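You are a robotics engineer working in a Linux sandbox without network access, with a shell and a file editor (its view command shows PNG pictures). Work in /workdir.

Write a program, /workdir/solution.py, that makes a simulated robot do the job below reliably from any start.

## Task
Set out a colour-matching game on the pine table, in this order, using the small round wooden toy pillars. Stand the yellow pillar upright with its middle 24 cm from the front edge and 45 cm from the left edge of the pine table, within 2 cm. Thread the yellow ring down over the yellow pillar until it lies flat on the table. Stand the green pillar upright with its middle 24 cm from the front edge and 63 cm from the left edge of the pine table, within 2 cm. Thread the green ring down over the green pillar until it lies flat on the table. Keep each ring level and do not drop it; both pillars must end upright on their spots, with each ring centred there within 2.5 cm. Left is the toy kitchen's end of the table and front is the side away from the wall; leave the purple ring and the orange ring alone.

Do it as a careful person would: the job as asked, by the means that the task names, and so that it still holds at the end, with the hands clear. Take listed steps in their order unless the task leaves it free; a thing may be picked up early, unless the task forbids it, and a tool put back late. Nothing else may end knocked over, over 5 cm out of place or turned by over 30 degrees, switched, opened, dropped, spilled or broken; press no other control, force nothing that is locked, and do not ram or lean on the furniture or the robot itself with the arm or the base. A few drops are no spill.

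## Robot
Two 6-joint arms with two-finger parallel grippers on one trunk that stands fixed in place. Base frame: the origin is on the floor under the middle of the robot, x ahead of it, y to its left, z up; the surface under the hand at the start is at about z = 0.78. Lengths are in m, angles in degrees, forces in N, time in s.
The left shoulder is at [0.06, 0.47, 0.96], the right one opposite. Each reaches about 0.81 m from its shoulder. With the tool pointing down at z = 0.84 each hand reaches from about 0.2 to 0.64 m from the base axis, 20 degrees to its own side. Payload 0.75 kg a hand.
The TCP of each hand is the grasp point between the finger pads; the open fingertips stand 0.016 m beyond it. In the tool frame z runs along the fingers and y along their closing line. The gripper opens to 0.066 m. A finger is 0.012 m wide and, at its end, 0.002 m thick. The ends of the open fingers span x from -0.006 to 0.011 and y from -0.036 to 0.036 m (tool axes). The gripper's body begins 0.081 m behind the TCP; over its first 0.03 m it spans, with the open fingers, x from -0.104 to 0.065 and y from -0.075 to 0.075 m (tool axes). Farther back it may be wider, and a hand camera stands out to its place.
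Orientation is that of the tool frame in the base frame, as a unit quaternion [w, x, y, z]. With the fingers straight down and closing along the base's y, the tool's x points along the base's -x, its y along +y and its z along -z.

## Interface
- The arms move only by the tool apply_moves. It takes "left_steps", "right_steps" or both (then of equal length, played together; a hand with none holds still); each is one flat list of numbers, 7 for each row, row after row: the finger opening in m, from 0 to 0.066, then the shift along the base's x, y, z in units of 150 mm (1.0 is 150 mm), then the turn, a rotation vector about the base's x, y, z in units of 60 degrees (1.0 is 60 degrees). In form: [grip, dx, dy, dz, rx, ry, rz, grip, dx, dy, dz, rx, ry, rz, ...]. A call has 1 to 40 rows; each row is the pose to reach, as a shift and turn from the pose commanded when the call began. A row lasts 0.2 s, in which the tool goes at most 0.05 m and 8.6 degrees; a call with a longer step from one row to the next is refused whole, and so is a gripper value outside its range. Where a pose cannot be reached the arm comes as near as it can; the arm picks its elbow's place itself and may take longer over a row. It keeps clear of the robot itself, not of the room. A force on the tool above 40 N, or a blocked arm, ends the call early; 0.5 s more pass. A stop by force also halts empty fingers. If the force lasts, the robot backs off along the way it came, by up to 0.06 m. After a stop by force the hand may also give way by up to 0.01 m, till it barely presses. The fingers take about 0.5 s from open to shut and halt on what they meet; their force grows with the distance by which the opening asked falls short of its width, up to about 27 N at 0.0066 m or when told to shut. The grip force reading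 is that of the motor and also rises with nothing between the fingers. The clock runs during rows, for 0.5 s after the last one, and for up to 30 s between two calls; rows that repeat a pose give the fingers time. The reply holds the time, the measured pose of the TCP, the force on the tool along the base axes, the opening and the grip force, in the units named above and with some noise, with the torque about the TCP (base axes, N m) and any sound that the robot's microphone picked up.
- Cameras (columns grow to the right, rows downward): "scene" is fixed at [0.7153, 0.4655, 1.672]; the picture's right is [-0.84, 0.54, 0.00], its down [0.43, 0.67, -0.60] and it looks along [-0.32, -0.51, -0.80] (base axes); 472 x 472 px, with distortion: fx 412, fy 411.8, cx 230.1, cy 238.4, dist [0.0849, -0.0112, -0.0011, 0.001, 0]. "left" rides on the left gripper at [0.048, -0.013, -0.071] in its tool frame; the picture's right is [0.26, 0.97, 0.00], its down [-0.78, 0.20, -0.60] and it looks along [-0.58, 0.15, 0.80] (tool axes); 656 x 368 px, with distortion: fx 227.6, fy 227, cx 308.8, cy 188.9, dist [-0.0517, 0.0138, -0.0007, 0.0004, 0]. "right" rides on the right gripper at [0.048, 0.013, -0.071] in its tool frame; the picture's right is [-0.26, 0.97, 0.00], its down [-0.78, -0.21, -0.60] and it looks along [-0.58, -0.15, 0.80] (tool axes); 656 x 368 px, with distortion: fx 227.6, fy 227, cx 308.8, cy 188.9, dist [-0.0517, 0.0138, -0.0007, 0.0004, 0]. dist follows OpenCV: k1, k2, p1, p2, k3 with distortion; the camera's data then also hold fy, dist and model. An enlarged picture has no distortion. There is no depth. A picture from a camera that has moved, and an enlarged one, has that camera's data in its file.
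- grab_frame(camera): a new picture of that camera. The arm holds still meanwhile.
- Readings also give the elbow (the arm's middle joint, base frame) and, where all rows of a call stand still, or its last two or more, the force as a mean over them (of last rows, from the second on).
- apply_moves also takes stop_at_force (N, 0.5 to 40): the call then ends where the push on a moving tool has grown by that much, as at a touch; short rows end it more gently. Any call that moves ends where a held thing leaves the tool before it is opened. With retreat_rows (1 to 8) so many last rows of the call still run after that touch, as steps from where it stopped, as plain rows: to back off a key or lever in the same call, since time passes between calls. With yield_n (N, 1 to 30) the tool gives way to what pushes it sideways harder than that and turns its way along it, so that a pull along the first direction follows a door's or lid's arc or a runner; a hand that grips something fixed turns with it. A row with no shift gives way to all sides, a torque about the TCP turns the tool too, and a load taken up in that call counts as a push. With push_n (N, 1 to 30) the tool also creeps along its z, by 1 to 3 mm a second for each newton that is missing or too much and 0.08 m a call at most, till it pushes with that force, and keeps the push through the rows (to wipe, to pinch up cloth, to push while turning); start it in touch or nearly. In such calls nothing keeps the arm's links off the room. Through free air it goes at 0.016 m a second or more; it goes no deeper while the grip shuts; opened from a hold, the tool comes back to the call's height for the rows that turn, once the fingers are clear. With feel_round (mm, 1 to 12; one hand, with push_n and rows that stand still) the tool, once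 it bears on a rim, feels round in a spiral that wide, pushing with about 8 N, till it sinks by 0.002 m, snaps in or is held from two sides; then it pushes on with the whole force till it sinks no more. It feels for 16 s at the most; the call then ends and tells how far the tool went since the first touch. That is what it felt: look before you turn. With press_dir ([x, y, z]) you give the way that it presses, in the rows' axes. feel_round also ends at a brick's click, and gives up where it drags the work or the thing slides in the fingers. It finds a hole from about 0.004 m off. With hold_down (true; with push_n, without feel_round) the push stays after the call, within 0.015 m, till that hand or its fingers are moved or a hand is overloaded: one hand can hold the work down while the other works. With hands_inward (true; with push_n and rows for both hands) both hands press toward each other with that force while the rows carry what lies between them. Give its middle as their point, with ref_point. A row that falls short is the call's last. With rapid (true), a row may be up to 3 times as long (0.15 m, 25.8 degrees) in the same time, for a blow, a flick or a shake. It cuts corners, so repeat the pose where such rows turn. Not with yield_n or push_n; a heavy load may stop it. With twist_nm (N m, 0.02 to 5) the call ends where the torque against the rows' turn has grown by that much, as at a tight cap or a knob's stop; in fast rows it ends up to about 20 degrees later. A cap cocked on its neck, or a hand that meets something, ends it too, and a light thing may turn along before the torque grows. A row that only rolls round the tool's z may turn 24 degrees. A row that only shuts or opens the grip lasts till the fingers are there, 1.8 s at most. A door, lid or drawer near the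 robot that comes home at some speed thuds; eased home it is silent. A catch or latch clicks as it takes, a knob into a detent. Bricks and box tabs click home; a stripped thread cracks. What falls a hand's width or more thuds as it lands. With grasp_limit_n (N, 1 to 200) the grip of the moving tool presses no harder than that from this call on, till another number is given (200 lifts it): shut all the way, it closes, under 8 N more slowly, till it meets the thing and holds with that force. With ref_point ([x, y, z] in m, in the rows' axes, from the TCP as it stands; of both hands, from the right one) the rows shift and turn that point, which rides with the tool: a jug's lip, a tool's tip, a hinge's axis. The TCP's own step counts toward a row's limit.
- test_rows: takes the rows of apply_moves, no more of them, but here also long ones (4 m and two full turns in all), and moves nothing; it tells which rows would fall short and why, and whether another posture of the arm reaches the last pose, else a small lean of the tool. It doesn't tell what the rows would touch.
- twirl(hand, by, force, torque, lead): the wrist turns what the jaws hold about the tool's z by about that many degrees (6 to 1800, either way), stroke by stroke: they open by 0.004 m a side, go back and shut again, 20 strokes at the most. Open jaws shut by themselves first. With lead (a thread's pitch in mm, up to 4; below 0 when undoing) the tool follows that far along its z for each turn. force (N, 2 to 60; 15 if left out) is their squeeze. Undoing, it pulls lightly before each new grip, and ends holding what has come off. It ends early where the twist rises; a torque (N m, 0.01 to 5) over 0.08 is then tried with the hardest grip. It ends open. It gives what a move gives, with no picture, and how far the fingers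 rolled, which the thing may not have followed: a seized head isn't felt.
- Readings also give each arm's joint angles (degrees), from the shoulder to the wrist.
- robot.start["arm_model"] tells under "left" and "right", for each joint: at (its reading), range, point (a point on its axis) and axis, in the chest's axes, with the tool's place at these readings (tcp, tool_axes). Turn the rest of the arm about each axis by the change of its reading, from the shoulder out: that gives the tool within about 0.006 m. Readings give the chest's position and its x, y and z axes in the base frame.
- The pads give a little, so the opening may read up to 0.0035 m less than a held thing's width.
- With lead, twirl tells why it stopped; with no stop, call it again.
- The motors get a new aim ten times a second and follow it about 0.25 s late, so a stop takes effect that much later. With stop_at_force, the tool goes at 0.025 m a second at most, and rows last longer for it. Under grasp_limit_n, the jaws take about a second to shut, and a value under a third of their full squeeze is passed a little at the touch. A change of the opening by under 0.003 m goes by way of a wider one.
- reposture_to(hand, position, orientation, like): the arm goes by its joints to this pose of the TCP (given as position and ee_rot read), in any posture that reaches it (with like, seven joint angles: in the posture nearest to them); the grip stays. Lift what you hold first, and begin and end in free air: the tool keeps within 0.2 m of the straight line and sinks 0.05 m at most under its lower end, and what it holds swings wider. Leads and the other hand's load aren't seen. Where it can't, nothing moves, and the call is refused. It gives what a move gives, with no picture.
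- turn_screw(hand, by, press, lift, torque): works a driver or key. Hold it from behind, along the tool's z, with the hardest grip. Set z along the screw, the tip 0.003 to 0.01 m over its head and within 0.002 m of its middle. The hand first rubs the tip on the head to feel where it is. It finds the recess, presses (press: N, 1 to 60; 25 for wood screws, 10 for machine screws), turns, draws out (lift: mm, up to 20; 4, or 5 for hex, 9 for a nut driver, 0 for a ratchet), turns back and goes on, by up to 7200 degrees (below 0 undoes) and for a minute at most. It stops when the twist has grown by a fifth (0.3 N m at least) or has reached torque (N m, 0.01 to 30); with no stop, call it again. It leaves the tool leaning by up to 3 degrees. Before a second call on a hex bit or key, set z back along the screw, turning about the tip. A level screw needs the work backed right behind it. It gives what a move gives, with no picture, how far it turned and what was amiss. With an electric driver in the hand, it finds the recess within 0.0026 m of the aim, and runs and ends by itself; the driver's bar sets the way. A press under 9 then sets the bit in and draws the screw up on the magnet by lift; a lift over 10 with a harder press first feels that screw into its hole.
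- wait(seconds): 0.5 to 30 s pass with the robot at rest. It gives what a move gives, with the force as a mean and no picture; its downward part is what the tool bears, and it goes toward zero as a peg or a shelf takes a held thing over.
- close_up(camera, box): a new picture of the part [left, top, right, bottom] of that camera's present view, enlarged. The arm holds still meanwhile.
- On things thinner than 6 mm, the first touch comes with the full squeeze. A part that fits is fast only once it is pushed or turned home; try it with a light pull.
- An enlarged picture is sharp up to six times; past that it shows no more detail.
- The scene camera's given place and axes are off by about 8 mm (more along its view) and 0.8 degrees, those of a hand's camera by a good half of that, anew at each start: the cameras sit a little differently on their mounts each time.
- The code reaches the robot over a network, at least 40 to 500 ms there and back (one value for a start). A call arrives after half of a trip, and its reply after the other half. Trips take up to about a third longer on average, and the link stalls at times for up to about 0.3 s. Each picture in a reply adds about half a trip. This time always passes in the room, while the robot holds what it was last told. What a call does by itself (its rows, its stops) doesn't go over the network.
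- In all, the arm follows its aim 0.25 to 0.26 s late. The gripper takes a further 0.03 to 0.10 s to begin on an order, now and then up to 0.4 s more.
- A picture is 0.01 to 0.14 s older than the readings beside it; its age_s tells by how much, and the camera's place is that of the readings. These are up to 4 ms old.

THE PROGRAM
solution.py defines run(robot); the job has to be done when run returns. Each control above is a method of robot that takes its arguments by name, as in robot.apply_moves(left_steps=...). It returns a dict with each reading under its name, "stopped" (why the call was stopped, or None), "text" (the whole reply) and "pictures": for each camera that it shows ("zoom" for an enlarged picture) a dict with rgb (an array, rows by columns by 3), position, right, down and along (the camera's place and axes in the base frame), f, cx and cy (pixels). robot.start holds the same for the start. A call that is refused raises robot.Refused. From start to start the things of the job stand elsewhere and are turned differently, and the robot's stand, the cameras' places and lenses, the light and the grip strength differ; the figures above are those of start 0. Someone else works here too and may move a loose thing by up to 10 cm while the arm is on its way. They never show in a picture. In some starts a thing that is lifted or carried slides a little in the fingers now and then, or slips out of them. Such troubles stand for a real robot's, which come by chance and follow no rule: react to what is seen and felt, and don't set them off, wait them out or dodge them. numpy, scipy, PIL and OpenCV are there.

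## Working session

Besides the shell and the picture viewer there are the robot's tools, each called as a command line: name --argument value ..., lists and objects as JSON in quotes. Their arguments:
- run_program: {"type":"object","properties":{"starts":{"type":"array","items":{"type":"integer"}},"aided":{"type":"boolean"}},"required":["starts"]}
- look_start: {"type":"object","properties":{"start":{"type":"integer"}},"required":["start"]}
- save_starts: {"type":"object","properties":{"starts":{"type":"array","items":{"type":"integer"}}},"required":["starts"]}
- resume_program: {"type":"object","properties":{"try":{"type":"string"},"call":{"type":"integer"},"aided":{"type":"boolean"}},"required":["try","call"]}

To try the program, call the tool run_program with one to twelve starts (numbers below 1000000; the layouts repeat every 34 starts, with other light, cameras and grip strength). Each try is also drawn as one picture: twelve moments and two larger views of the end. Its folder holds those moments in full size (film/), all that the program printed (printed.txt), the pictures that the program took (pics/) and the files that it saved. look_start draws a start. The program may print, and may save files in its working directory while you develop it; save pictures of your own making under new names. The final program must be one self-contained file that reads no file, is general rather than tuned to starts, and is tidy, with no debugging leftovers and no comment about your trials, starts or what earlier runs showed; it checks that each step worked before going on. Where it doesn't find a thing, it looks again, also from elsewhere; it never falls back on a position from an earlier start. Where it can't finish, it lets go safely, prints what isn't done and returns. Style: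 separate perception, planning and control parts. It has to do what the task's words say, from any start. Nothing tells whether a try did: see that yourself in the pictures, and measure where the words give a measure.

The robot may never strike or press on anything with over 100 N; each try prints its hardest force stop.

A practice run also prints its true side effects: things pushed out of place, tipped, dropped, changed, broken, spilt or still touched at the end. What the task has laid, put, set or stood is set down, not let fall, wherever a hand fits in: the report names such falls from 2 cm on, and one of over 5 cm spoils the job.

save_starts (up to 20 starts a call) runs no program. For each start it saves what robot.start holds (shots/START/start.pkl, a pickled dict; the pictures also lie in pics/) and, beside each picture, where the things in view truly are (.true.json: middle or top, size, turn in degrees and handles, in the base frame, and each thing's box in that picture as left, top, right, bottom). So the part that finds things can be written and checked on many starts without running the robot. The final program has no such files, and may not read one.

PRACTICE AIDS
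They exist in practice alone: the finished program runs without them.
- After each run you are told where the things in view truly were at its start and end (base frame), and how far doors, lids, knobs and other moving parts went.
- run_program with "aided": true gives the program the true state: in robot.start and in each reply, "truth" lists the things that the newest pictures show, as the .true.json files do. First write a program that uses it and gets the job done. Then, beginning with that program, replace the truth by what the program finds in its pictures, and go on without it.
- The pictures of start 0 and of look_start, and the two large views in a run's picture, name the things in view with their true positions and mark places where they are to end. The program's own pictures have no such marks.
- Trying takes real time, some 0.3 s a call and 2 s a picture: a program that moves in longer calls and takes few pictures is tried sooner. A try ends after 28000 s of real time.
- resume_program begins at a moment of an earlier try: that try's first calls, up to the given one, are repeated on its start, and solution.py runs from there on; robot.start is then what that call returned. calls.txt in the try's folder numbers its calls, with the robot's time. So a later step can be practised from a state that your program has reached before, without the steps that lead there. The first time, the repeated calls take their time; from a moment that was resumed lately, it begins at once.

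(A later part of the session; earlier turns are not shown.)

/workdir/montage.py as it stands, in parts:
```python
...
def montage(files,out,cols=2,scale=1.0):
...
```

```bash
cd /workdir; ls; ls runs; wc -l *.py; cat devlib.py kin.py
```

```text
__pycache__
devlib.py
kin.py
lab.py
montage.py
pics
plot.py
runs
shots
show.sh
solution.py
start0
t1.py
t2.py
t3.py
t4.py
t5.py
t6.py
t7.py
view
vis.py
002_start1
004_start0
005_start0
006_start0
007_start0
008_start0
009_start0
010_start0
011_start10
011_start13
011_start18
011_start21
011_start25
011_start32
011_start4
011_start9
   52 devlib.py
   23 kin.py
  117 lab.py
   14 montage.py
   12 plot.py
   30 solution.py
   29 t1.py
   17 t2.py
   16 t3.py
   16 t4.py
   49 t5.py
   42 t6.py
   15 t7.py
   83 vis.py
  515 total
import numpy as np, pickle, time, os
from scipy.spatial.transform import Rotation as Rot
DOWN = np.array([[-1.,0,0],[0,1,0],[0,0,-1]])
def q2R(q): return Rot.from_quat([q[1],q[2],q[3],q[0]]).as_matrix()
def rz(d): return Rot.from_euler('z',d,degrees=True).as_matrix()
def ry(d): return Rot.from_euler('y',d,degrees=True).as_matrix()
def rx(d): return Rot.from_euler('x',d,degrees=True).as_matrix()
class Bot:
    def __init__(s, robot):
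        s.r=robot; s.last=robot.start; s.log=[]
        s.cmd={h:(np.array(robot.start[h+'_position']),q2R(robot.start[h+'_ee_rot'])) for h in ('left','right')}
        s.grip={h:0.066 for h in ('left','right')}
        s.truth=robot.start.get('truth')
    def pose(s,h): return np.array(s.last[h+'_position']),q2R(s.last[h+'_ee_rot'])
    def note(s,rep,tag):
        if 'left_position' in rep: s.last=rep
        if rep.get('truth'): s.truth=rep['truth']
        s.log.append((tag,rep)); return rep
    def rows(s,h,p,R,g,n,hold):
        p0,R0=s.cmd[h]; rv=Rot.from_matrix(R@R0.T).as_rotvec(degrees=True)
        out=[]
        for i in range(1,n+hold+1):
            t=min(1,i/n); out+= [g]+list((p-p0)*t/0.15)+list(rv*t/60)
        return [float(v) for v in out]
    def move(s,goals,step=0.035,hold=0,quiet=False,**kw):
        n=1; G={}
        for h,(p,R,g) in goals.items():
            p0,R0=s.cmd[h]
            p=p0 if p is None else np.array(p,float); R=R0 if R is None else R; g=s.grip[h] if g is None else g
            G[h]=(p,R,g)
            n=max(n,int(np.ceil(np.linalg.norm(p-p0)/step)),int(np.ceil(Rot.from_matrix(R@R0.T).magnitude()*57.3/7)))
        n=min(n,40-hold)
        rep=s.r.apply_moves(**{h+'_steps':s.rows(h,*G[h],n,hold) for h in G},**kw)
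        s.note(rep,'move')
        for h,(p,R,g) in G.items():
            s.cmd[h]=(p,R); s.grip[h]=g
            pm,Rm=s.pose(h)
            if not quiet: print(f"t={rep['time_s']:.1f} {h} cmd {np.round(p,4)} err {np.round((pm-p)*1000,1)} rot {np.round(Rot.from_matrix(Rm@R.T).as_rotvec(degrees=True),1)} w {rep[h+'_width']} gf {rep[h+'_grasp_force']} F {rep[h+'_contact_force']} stop {rep['stopped']}")
        return rep
    def go(s,h,p=None,R=None,g=None,**kw): return s.move({h:(p,R,g)},**kw)
    def pic(s,c): return s.note(s.r.grab_frame(camera=c),'pic '+c)
    def zoom(s,c,box): return s.note(s.r.close_up(camera=c,box=[int(v) for v in box]),'zoom '+c)
    def things(s,name):
        t=s.truth['things'] if isinstance(s.truth,dict) else s.truth
        return [x for x in t if x['name']==name]
    def save(s): pickle.dump([('start',s.r.start)]+s.log,open('log.pkl','wb'))
def project(pic,P):
    d=np.array(P)-pic['position']; x=d@pic['right']/(d@pic['along']); y=d@pic['down']/(d@pic['along'])
    if 'dist' in pic:
        k1,k2,p1,p2,k3=pic['dist']; r2=x*x+y*y; k=1+k1*r2+k2*r2*r2
        x,y=x*k+2*p1*x*y+p2*(r2+2*x*x), y*k+p1*(r2+2*y*y)+2*p2*x*y
    return np.array([pic['f']*x+pic['cx'],pic.get('fy',pic['f'])*y+pic['cy']])
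import numpy as np
from scipy.spatial.transform import Rotation as Rot
class Chain:
    J=[0,1,3,4,5,6]
    def __init__(s,start,h):
        m=start['arm_model'][h]; s.at=np.array(m['at'])[s.J]; s.pt=np.array(m['point'])[s.J]+start['chest position']
        s.ax=np.array(m['axis'])[s.J]; s.ax/=np.linalg.norm(s.ax,axis=1)[:,None]; s.rng=np.array(m['range'])[s.J]
        s.tcp=np.array(m['tcp'])+start['chest position']; u,_,vt=np.linalg.svd(np.array(m['tool_axes']).T); s.R0=u@vt
    def fk(s,q,jac=False):
        R=np.eye(3); t=np.zeros(3); A=[];P=[]
        Rs=Rot.from_rotvec(s.ax*np.radians(q-s.at)[:,None]).as_matrix()
        for a,p,r in zip(s.ax,s.pt,Rs):
            A.append(R@a);P.append(R@p+t); t=t+R@(p-r@p); R=R@r
        x=R@s.tcp+t
        if jac: return x,R@s.R0,np.r_[np.cross(A,x-np.array(P)).T,np.array(A).T]
        return x,R@s.R0
    def ik(s,p,R,q,n=30):
        q=np.array(q,float)
        for _ in range(n):
            x,Rq,J=s.fk(q,True); e=np.r_[p-x,Rot.from_matrix(R@Rq.T).as_rotvec()]
            if np.abs(e).max()<1e-6: break
            dq=np.degrees(np.linalg.solve(J.T@J+1e-5*np.eye(6),J.T@e)); q=np.clip(q+dq*min(1,20/np.abs(dq).max()),s.rng[:,0],s.rng[:,1])
        return q,np.linalg.norm(e[:3])+0.1*np.linalg.norm(e[3:])
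```

```bash
cd /workdir; cat vis.py lab.py
```

```text
import numpy as np, cv2
from scipy.spatial.transform import Rotation as Rot
from scipy.ndimage import map_coordinates
from scipy.optimize import least_squares
UP=np.array([0,0,1.])
def unit(v): return v/np.linalg.norm(v,axis=-1,keepdims=True)
class View:
    def __init__(s,pic):
        s.rgb=pic['rgb']; s.p=np.array(pic['position'],float)
        M=np.array([pic['right'],pic['down'],pic['along']],float).T
        u,_,vt=np.linalg.svd(M); s.R=u@vt
        s.f=np.array([pic['f'],pic.get('fy',pic['f'])]); s.c=np.array([pic['cx'],pic['cy']]); s.dist=np.array(pic.get('dist',np.zeros(5)),float)
        s.img=cv2.GaussianBlur(s.rgb.astype(np.float32),(0,0),0.8)
    def project(s,P):
        d=(np.asarray(P)-s.p)@s.R; z=np.maximum(d[...,2],1e-3); x=d[...,0]/z; y=d[...,1]/z
        k1,k2,p1,p2,k3=s.dist; r2=np.minimum(x*x+y*y,5); k=1+k1*r2+k2*r2*r2
        return np.stack([x*k+2*p1*x*y+p2*(r2+2*x*x), y*k+p1*(r2+2*y*y)+2*p2*x*y],-1)*s.f+s.c
    def rays(s,px):
        K=np.array([[s.f[0],0,s.c[0]],[0,s.f[1],s.c[1]],[0,0,1]])
        n=cv2.undistortPointsIter(np.asarray(px,float).reshape(-1,1,2),K,s.dist,None,None,(3,30,1e-6)).reshape(-1,2)
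        return unit(np.c_[n,np.ones(len(n))]@s.R.T)
    def sample(s,px):
        px=np.asarray(px,np.float32); sh=px.shape[:-1]; q=px.reshape(-1,sh[-1],2)
        return cv2.remap(s.img,q[...,0].copy(),q[...,1].copy(),cv2.INTER_LINEAR,borderMode=cv2.BORDER_REPLICATE).reshape(*sh,3)
    def inside(s,px,m=2):
        h,w=s.rgb.shape[:2]; return (px[...,0]>m)&(px[...,0]<w-1-m)&(px[...,1]>m)&(px[...,1]<h-1-m)
def basis(axis):
    a=unit(np.cross(axis,[0,1,0.] if abs(axis[1])<0.9 else [1,0,0.])); return np.array([a,np.cross(axis,a),axis]).T
class Shape:
    def __init__(s,R,H,ch=0,rin=0,cs=0,chz=None,csz=None):
        s.R,s.H,s.ch,s.rin,s.cs=R,H,ch,rin,cs; s.chz=chz or ch; s.csz=csz or cs; h=H/2
        s.circles=[(R,h),(R,-h)] if not rin else [(r,sg*z) for sg in (1,-1) for r,z in ((R,h-s.chz),(R-ch,h),(rin+cs,h),(rin,h-s.csz))]
    def contains(s,P,m=1e-4):
        r=np.hypot(P[...,0],P[...,1]); z=np.abs(P[...,2]); h=s.H/2
        ins=(z<h-m)&(r<s.R-m)
        if s.rin: ins&=(r<s.R-m-np.maximum(0,z-h+s.chz)*s.ch/s.chz)&(r>s.rin+m+np.maximum(0,z-h+s.csz)*s.cs/s.csz)
        return ins
    def hides(s,P,eye):
        d=unit(eye-P); t=np.array([.001,.002,.004,.007,.011,.016,.022,.03,.04,.05,.065,.08])
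        return s.contains(P[:,None]+d[:,None]*t[:,None]).any(1)
    def edges(s,eye,n=48):
        a=np.arange(n)*2*np.pi/n; c,sn=np.cos(a),np.sin(a); P=[];T=[];I=[]
        for i,(r,z) in enumerate(s.circles):
            P.append(np.c_[r*c,r*sn,np.full(n,z)]);T.append(np.c_[-sn,c,0*c]);I.append(np.full(n,i))
        d=np.hypot(eye[0],eye[1])
        if not s.rin and d>s.R*1.2:
            for sg in (1,-1):
                b=np.arctan2(eye[1],eye[0])+sg*np.arccos(s.R/d); k=n//3
                P.append(np.c_[np.full(k,s.R*np.cos(b)),np.full(k,s.R*np.sin(b)),np.linspace(-.47,.47,k)*s.H]);T.append(np.tile(UP,(k,1)));I.append(np.full(k,9))
        P,T,I=map(np.concatenate,(P,T,I)); v=~s.hides(P,eye)
        return P[v],T[v],I[v]
PILLAR=Shape(0.015,0.06)
YRING=Shape(0.0348,0.026,0.008,0.016,0.004)
GRING=Shape(0.0487,0.026,0.008,0.016,0.004)
def edge_points(v,shape,c,axis,reach,n=48):
    B=basis(axis); P,T,I=shape.edges((v.p-c)@B,n); W=c+P@B.T
    u=v.project(W); t=unit(v.project(W+1e-4*T@B.T)-u); nrm=np.c_[-t[:,1],t[:,0]]
    o=np.arange(-reach-1,reach+1.01,0.5); S=u[:,None]+nrm[:,None]*o[:,None]
    col=v.sample(S); g=np.linalg.norm(col[:,4:]-col[:,:-4],axis=-1); o=o[2:-2]
    dark=((col.max(-1)-col.min(-1))<0.3*col.max(-1)+10)&(col.max(-1)<110)
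    ok=v.inside(S[:,0])&v.inside(S[:,-1])&~dark.any(1)
    k=np.argmax(g*np.exp(-0.5*(o/(0.8*reach))**2)*np.pad((g[:,1:-1]>=g[:,2:])&(g[:,1:-1]>=g[:,:-2]),((0,0),(1,1))),1); i=np.arange(len(k))
    ok&=(k>0)&(k<len(o)-1); k=np.clip(k,1,len(o)-2)
    a,b,cc=g[i,k-1],g[i,k],g[i,k+1]; off=o[k]+0.25*(a-cc)/np.minimum(a-2*b+cc,-1e-3)
    ok&=b>5
    return P[ok],(u+nrm*off[:,None])[ok],nrm[ok],np.minimum(b[ok],30)/30,I[ok]
def fit(v,shape,c,axis=UP,reaches=(12,8,5,3,2,2),tilt=True,depth=True):
    c=np.array(c,float); axis=np.array(axis,float)
    for reach in reaches:
        P,u,nrm,w,I=edge_points(v,shape,c,axis,reach); B=basis(axis); W=P@B.T
        def res(x):
            r=((v.project(c+x[:3]+Rot.from_rotvec(B[:,:2]@x[3:]).apply(W))-u)*nrm).sum(1)*w
            return np.r_[r,x[3:]*(3 if tilt else 1e4),x[2]*(20 if depth else 1e5)]
        o=least_squares(res,np.zeros(5),loss='cauchy',f_scale=reach/4,x_scale=[1e-3]*3+[.02]*2)
        c=c+o.x[:3]; axis=Rot.from_rotvec(B[:,:2]@o.x[3:]).apply(axis)
    r=res(o.x)[:-3]/w
    return c,axis,np.median(np.abs(r)),int((np.abs(r)<1).sum())
def draw(v,items,scale=1):
    im=cv2.resize(v.rgb,None,fx=scale,fy=scale,interpolation=cv2.INTER_CUBIC).copy()
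    for shape,c,axis in items:
        B=basis(axis); P,T,I=shape.edges((v.p-c)@B)
        for q in v.project(c+P@B.T): cv2.circle(im,tuple(int(round(x)) for x in (q+.5)*scale-.5),1,(255,0,255),-1)
    return im
import numpy as np, pickle, cv2
from vis import *
from kin import Chain
from devlib import q2R, rx, ry, rz, DOWN
np.set_printoptions(suppress=True,linewidth=170,precision=4)
TIP=np.array([0,0,.016]); TABLE=0.78
def rv(v): return Rot.from_rotvec(v).as_matrix()
def logR(R): return Rot.from_matrix(R).as_rotvec()
def between(a,b):
    c=np.cross(a,b); n=np.linalg.norm(c); return rv(c/n*np.arctan2(n,a@b)) if n>1e-9 else np.eye(3)
def finger_outline(w,n=12):
    out=[]; t=np.linspace(0.1,0.9,n)[:,None]
    for s in (1,-1):
        A=np.array([-.005,s*(w/2-1e-4),.016]);B=A+[.01,0,0];Bo=B+[0,s*.0016,0]
        for a,b in ((A,B),(A,A+np.array([-.348,s*.096,-1])*.025),(Bo,Bo+np.array([.193,s*.453,-1])*.025)): out.append((a+(b-a)*t,np.tile(unit(b-a),(n,1))))
    return np.concatenate([o[0] for o in out]),np.concatenate([o[1] for o in out])
def best_shift(v,u,nrm,span,sig=1.5):
    g=cv2.GaussianBlur(v.img,(0,0),sig); gx=cv2.Sobel(g,-1,1,0)/8; gy=cv2.Sobel(g,-1,0,1)/8
    pad=span+2; maps=[]
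    for k in range(8):
        a=k*np.pi/8; along=np.linalg.norm(gx*np.cos(a)+gy*np.sin(a),axis=-1); across=np.linalg.norm(gy*np.cos(a)-gx*np.sin(a),axis=-1)
        maps.append(np.pad(np.maximum(along-across,0)/(np.hypot(along,across)+3),pad))
    ok=v.inside(u); k=np.round(np.arctan2(nrm[:,1],nrm[:,0])/(np.pi/8)).astype(int)%8; q=np.round(u).astype(int)+pad
    S=sum(maps[kk][y-span:y+span+1,x-span:x+span+1] for kk,(x,y) in zip(k[ok],q[ok]))/max(1,len(u))
    iy,ix=np.unravel_index(S.argmax(),S.shape); return np.array([ix-span,iy-span]),S.max()
def search(v,shape,c,axis=UP,span=0.025):
    best=None
    for dd in (0,-.005,.005,-.01,.01,.016,.022,-.016):
        cc=c+unit(c-v.p)*dd; B=basis(axis); P,T,I=shape.edges((v.p-cc)@B); W=cc+P@B.T; u=v.project(W); t=unit(v.project(W+1e-4*T@B.T)-u)
        dist=np.linalg.norm(cc-v.p); sh,sc=best_shift(v,u,np.c_[-t[:,1],t[:,0]],int(span/dist*v.f[0]))
        if best is None or sc>best[0]: best=(sc,v.p+v.rays([v.project(cc)+sh])[0]*dist)
    return best[1]
class Arm:
    def __init__(s,lab,h):
        s.lab,s.h=lab,h; st=lab.r.start; s.ch=Chain(st,h); s.cmd=s.read(); s.qc=s.q(); s.g=0.066
        s.hw=np.array([.22,1.15,.65,.25,.4,.28]); s.bias=np.array([0,-.2,1,0,-.4,0.]); s.E=np.eye(3); s.t=np.zeros(3)
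        v=View(st['pictures'][h]); p,R=s.read(); s.mp=(v.p-p)@R; s.mR=R.T@v.R
    def get(s,k): return s.lab.last[s.h+'_'+k]
    def read(s): return np.array(s.get('position')),q2R(s.get('ee_rot'))
    def q(s): return s.ch.ik(*s.read(),np.array(s.get('joint angles'))[s.ch.J])[0]
    def pose(s): p,R=s.read(); return p+s.t+s.E@R@TIP,s.E@R      # between the fingertips
    def view(s,box=None):
        r=s.lab.note(s.lab.r.close_up(camera=s.h,box=box) if box else s.lab.r.grab_frame(camera=s.h),'pic '+s.h)
        v=View(list(r['pictures'].values())[0]); s.place(v); return v
    def place(s,v): p,R=s.pose(); v.p=p+R@(s.mp-TIP); v.R=R@s.mR
    def calibrate(s):
        v=s.view([200,100,440,235]); P,T=finger_outline(s.get('width')); v.p,v.R=s.mp,s.mR
        u=v.project(P); t=unit(v.project(P+1e-4*T)-u); best=None
        for dd in np.arange(-.012,.0121,.004):
            ax=unit(TIP-v.p); u=v.project(P+ax*dd); sh,sc=best_shift(v,u,np.c_[-t[:,1],t[:,0]],80,3)
            if best is None or sc>best[0]: best=(sc,v.p+v.rays([v.project(TIP)+sh])[0]*(np.linalg.norm(TIP-v.p)+dd)-TIP)
        x=np.r_[best[1],0,0,0]
        def tf(x): return (P-TIP)@rv(x[3:]).T+TIP+x[:3]
        for reach in (14,8,4,3):
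            u=v.project(tf(x)); n=np.c_[-t[:,1],t[:,0]]
            o=np.arange(-reach-1,reach+1.01,.5); col=v.sample(u[:,None]+n[:,None]*o[:,None]); g=np.linalg.norm(col[:,4:]-col[:,:-4],axis=-1); o=o[2:-2]
            k=g.argmax(1); ok=(g.max(1)>25)&v.inside(u,reach)&(k>0)&(k<len(o)-1); m=u+n*o[k][:,None]
            o=least_squares(lambda x:np.r_[((v.project(tf(x))-m)*n).sum(1)[ok],x[3:]*200],x,loss='soft_l1',f_scale=reach/4,x_scale=[1e-3]*3+[.01]*3); x=o.x
        Q=rv(x[3:]); s.mp=Q.T@(s.mp-TIP-x[:3])+TIP; s.mR=Q.T@s.mR
        print(s.h,'mount',x*1000,np.median(abs(o.fun)),ok.sum())
    def plan(s,poses):
        q=s.q(); qd=q; out=[]; qc=s.qc; dirs=np.zeros(6)
        for p,R in poses:
            qd,e=s.ch.ik(p-R@TIP-s.t,s.E.T@R,qd)
            if e>1e-3: raise RuntimeError(f'IK fails {e} {qd}')
            d=qd-q; mv=np.abs(d)>0.04; qc=np.where(mv,qd+np.sign(d)*s.hw-s.bias,np.where(dirs!=0,qc,q-s.bias)); dirs=np.where(mv,np.sign(d),dirs); q=np.where(mv,qd,q)
            out.append(s.ch.fk(qc))
        return out,qc,dirs
    def line(s,p,R,step,turn=5.5,n=None):
        p0,R0=s.pose(); w=logR(R@R0.T); n=n or max(1,int(np.ceil(np.linalg.norm(p-p0)/step)),int(np.ceil(np.degrees(np.linalg.norm(w))/turn)))
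        return [(p0+(p-p0)*k/n,rv(w*k/n)@R0) for k in range(1,n+1)]
    def go(s,p=None,R=None,g=None,step=0.025,hold=1,learn=True,say=True,**kw):
        p0,R0=s.pose(); p=p0 if p is None else np.array(p,float); R=R0 if R is None else R
        return s.lab.run({s:(s.line(p,R,step),g)},hold,learn,say,**kw)
    def settle(s,p,R,tol=0.0006,tries=3,**kw):
        for k in range(tries):
            s.go(p,R,**kw)
            if np.linalg.norm(s.pose()[0]-p)<tol: break
    def sight(s,shape,c,span=0.025,flat=True,axis=UP):
        v=s.view(); c=search(v,shape,np.array(c,float),axis,span) if span else c
        c,a,e,n=fit(v,shape,c,axis,reaches=(5,4,3,2,2)); s.lab.keep(draw(v,[(shape,c,a)]))
        if flat:
            loc=(c-v.p)@v.R; s.E=between(a,UP)@s.E; s.place(v); c=v.p+v.R@loc; dz=TABLE+shape.H/2-c[2]; s.t[2]+=dz; c[2]+=dz
        print(f'  sight {c} axis {np.degrees(a[:2]).round(1)} e {e:.2f} n {n} E {np.degrees(logR(s.E)).round(1)} t {s.t*1000}')
        return c,a
class Lab:
    def __init__(s,robot):
        s.r=robot; s.last=robot.start; s.log=[]; s.truth=robot.start.get('truth'); s.n=0; s.arms={h:Arm(s,h) for h in ('left','right')}; s.moves=[]
    def keep(s,im): s.n+=1; cv2.imwrite(f'dbg{s.n:02d}.png',im[...,::-1])
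    def note(s,rep,tag):
        if 'left_position' in rep: s.last=rep
        if rep.get('truth'): s.truth=rep['truth']
        s.log.append((tag,rep)); return rep
    def run(s,jobs,hold=1,learn=True,say=True,relax=True,**kw):
        args={}; info={}
        for a,(poses,g) in jobs.items():
            a.g=a.g if g is None else g; cmds,qc,dirs=a.plan(poses); cmds+=[cmds[-1]]*hold; p0,R0=a.cmd
            if relax and dirs.any(): cmds+=[cmds[-1],a.ch.fk(qc-dirs*a.hw)]
            args[a.h+'_steps']=[float(x) for p,R in cmds for x in np.r_[a.g,(p-p0)/.15,np.degrees(logR(R@R0.T))/60]]; info[a]=(cmds[-1],qc,dirs,a.q())
        rep=s.note(s.r.apply_moves(**args,**kw),'move')
        for a,(cmd,qc,dirs,q0) in info.items():
            a.cmd,a.qc=cmd,qc; q=a.q(); s.moves.append((a.h,q0,qc,dirs,q,learn))
            if rep['stopped']: print('STOPPED',rep['stopped']); a.cmd=a.read()
            elif learn:
                inn=q-(qc-dirs*a.hw+a.bias); moved=(dirs!=0)&((q-q0)*dirs>0.08)|((dirs!=0)&(inn*dirs<0))
                a.bias+=np.where(moved,0.7*inn,0); a.hw=np.maximum(0.05,a.hw-np.where(moved,0.15*inn*dirs,0))
            p,R=a.pose(); P,RR=jobs[a][0][-1]
            if say: print(f"t={rep['time_s']:.1f} {a.h} to {P} err {np.round((p-P)*1000,1)} rot {np.degrees(logR(R@RR.T)).round(1)} w {a.get('width')} gf {a.get('grasp_force')} F {a.get('contact_force')} q {q.round(0)}")
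        return rep
    def true(s,name,size=None,near=None):
        T=[t for t in s.truth if t['name']==name and (size is None or abs(t['size'][0]-size)<2e-3)]
        if near is not None: T.sort(key=lambda t:np.linalg.norm(np.array(t['centre'])-near))
        return T[0] if T else None
    def save(s): pickle.dump([('start',s.r.start)]+s.log,open('log.pkl','wb')); pickle.dump(s.moves,open('moves.pkl','wb'))
def heading(d): return np.array([np.cos(np.radians(d)),np.sin(np.radians(d)),0])
def pinch_R(u,tau,sign):
    t=np.radians(tau); z=-(np.sin(t)*u+np.cos(t)*UP); y=sign*(np.cos(t)*u-np.sin(t)*UP); return np.array([np.cross(y,z),y,z]).T
```

```bash
cd /workdir; cat solution.py; cat montage.py; cat plot.py | head -60; cat show.sh
```

```text
import sys
sys.path.insert(0,'/workdir')
from lab import *
def fork_R(u,tau):
    t=np.radians(tau); z=-(np.sin(t)*u+np.cos(t)*UP); x=np.cos(t)*u-np.sin(t)*UP; return np.array([x,np.cross(z,x),z]).T
def run(robot):
    L=Lab(robot); l,r=L.arms['left'],L.arms['right']
    def both(pl,Rl,pr,Rr):
        n=max(len(l.line(np.array(pl),Rl,0.03)),len(r.line(np.array(pr),Rr,0.03)))
        L.run({l:(l.line(np.array(pl),Rl,0,n=n),None),r:(r.line(np.array(pr),Rr,0,n=n),None)},say=False); l.view(); r.view()
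    try:
        both([0.40,0.22,1.06],DOWN,[0.40,-0.12,1.06],DOWN)
        l.calibrate(); r.calibrate()
        both([0.28,0.36,1.07],rz(10)@DOWN,[0.28,-0.12,1.06],DOWN)
        both([0.36,0.42,1.06],rz(-60)@DOWN,[0.33,-0.15,1.06],rz(50)@DOWN)
        rings=[t for t in L.truth if t['name']=='stacking ring' and t['tilt']==0]
        L.note(robot.grab_frame(camera='scene'),'pic scene'); seen={}
        for tag,rep in [('s',robot.start)]+L.log:
            for t in rep.get('truth') or []:
                if t['name']=='stacking ring' and t['tilt']==0: seen[t['size'][0]]=np.array(t['centre'])
        y,g=seen[0.07],seen[0.098]
        for (hl,tl,hr,tr,z) in ((180,0,180,0,0.10),(130,0,230,0,0.07),(115,28,-80,30,0.07),(200,15,160,15,0.08)):
            try: both(y+heading(hl)*0.03+UP*z,fork_R(heading(hl),tl),g+heading(hr)*0.04+UP*z,fork_R(heading(hr),tr))
            except RuntimeError as e: print(e)
        P=sorted([t['centre'] for t in L.truth if t['name']=='toy pillar'],key=lambda c:c[1])
        both([0.38,0.3,0.95],DOWN,[0.38,-0.22,0.95],DOWN)
        if len(P)==2:
            both(np.array(P[1])+[0,0,0.06],rz(-40)@DOWN,[0.40,-0.25,0.95],DOWN)
            both([0.40,0.38,0.95],DOWN,np.array(P[0])+[0,0,0.06],rz(40)@DOWN)
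    finally: L.save()
import sys
from PIL import Image, ImageDraw
def montage(files,out,cols=2,scale=1.0):
    ims=[Image.open(f).convert('RGB') if isinstance(f,str) else Image.fromarray(f) for f in files]
    ims=[im.resize((int(im.width*scale),int(im.height*scale)),Image.LANCZOS) for im in ims]
    w=max(i.width for i in ims); rows=[ims[i:i+cols] for i in range(0,len(ims),cols)]
    H=sum(max(i.height for i in r) for r in rows)
    M=Image.new('RGB',(w*cols,H)); y=0
    for r in rows:
        for k,i in enumerate(r): M.paste(i,(w*k,y))
        y+=max(i.height for i in r)
    M.save(out)
if __name__=='__main__':
    montage(sys.argv[4:],sys.argv[1],int(sys.argv[2]),float(sys.argv[3]))
import numpy as np, cv2
COL=[(200,60,0),(0,0,220),(0,150,0),(160,0,160),(0,140,200)]
def panel(series,w=700,h=170,title=''):
    im=np.full((h,w,3),255,np.uint8); a=np.concatenate([np.asarray(s,float) for s in series]); lo,hi=a.min(),a.max()+1e-9
    for k,s in enumerate(series):
        pts=np.c_[np.linspace(50,w-5,len(s)),h-8-(np.asarray(s)-lo)/(hi-lo)*(h-16)].astype(np.int32)
        cv2.polylines(im,[pts],False,COL[k%5],1,cv2.LINE_AA)
        for p in pts: cv2.circle(im,tuple(int(x) for x in p),2,COL[k%5],-1)
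    for t,y in ((f'{hi:.2f}',14),(f'{lo:.2f}',h-4),(title,h//2)): cv2.putText(im,t,(0,y),0,0.4,(0,0,0),1,cv2.LINE_AA)
    im[-1]=0; return im
def grid(panels,cols,out='view/m.png'):
    cv2.imwrite(out,np.vstack([np.hstack(panels[i:i+cols]) for i in range(0,len(panels),cols)]))
D=$(ls -d runs/* | tail -1); echo $D; grep -v '^t=' $D/printed.txt | sed 's/ E \[.*//' | cut -c1-170 | awk '/sight/{s=$0;next}{ if(/PUSH|HOLE|CHORD/) print $0, "|", substr(s,34); else print}'
```

View /workdir/start0/pics/000_scene.png

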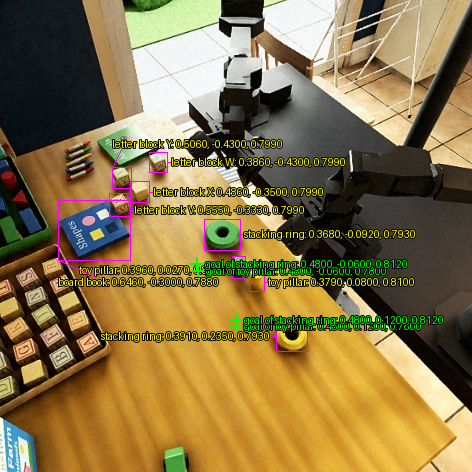

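```bash
cd /workdir; python3 - <<'E'
import pickle, numpy as np
from montage import montage
L=pickle.load(open('runs/011_start4/log.pkl','rb'))
ims=[]
for i,(tag,r) in enumerate(L):
    print(i,tag,r.get('time_s'),list(r.get('pictures',{}).keys()), len(r.get('truth') or []))
    if tag.startswith('pic') and 'zoom' not in r['pictures']: ims.append(list(r['pictures'].values())[0]['rgb'])
montage([i for i in ims if i.shape[1]==656][:12],'view/m.png',3,0.8)
print(L[0][1]['truth'][:3])
print(L[0][1]['arm_model']['left'])
E
```

```text
0 start 0.0 ['scene', 'right', 'left'] 6
1 move 2.4 [] 10
2 pic left None ['left'] 10
3 pic right None ['right'] 10
4 pic left None ['zoom'] 10
5 pic right None ['zoom'] 10
6 move 9.8 [] 7
7 pic left None ['left'] 7
8 pic right None ['right'] 7
9 move 15.1 [] 10
10 pic left None ['left'] 10
11 pic right None ['right'] 10
12 pic scene None ['scene'] 10
13 move 20.7 [] 11
14 pic left None ['left'] 11
15 pic right None ['right'] 11
16 move 25.4 [] 11
17 pic left None ['left'] 11
18 pic right None ['right'] 11
19 move 30.4 [] 13
20 pic left None ['left'] 13
21 pic right None ['right'] 13
22 move 37.8 [] 11
23 pic left None ['left'] 11
24 pic right None ['right'] 11
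25 move 41.8 [] 16
26 pic left None ['left'] 16
27 pic right None ['right'] 16
28 move 46.4 [] 16
29 pic left None ['left'] 16
30 pic right None ['right'] 16
31 move 51.5 [] 12
32 pic left None ['left'] 12
33 pic right None ['right'] 12
[{'name': 'toy pillar', 'centre': [0.353, 0.044, 0.81], 'size': [0.03, 0.03, 0.06], 'yaw': -158.0, 'tilt': 0, 'foot_top_z': [0.78, 0.84]}, {'name': 'pine table', 'top': [0.47, -0.295, 0.78], 'size': [0.85, 0.42], 'yaw': -90.0}, {'name': 'stacking ring', 'centre': [0.317, 0.257, 0.793], 'size': [0.07, 0.07, 0.026], 'yaw': 90.0, 'tilt': 0, 'foot_top_z': [0.78, 0.806]}]
{'at': [50.32, 8.9, 0.0, 72.42, -0.03, 99.31, 50.2], 'range': [[-175.0, 175.0], [-104.0, 70.0], [0.0, 0.0], [2.0, 178.0], [-175.0, 175.0], [-105.0, 126.0], [-175.0, 175.0]], 'point': [[0.06, 0.47, -0.048], [0.06, 0.47, 0.0], [0.06, 0.47, 0.0], [0.1272, 0.389, 0.2872], [0.2534, 0.2369, 0.3174], [0.3166, 0.1608, 0.3325], [0.3159, 0.1617, 0.2278]], 'axis': [[0.0, 0.0, -1.0], [0.7696, 0.6385, 0.0], [0.0, 0.0, 0.0], [0.7696, 0.6385, 0.0], [-0.6312, 0.7608, -0.151], [0.7695, 0.6386, 0.0006], [0.0065, -0.0087, 0.9999]], 'slides': [False, False, False, False, False, False, False], 'tcp': [0.3153, 0.1625, 0.1328], 'tool_axes': [[-1.0, 0.0011, 0.0057], [0.0011, 1.0, 0.0087], [-0.0057, 0.0087, -0.9999]]}
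```

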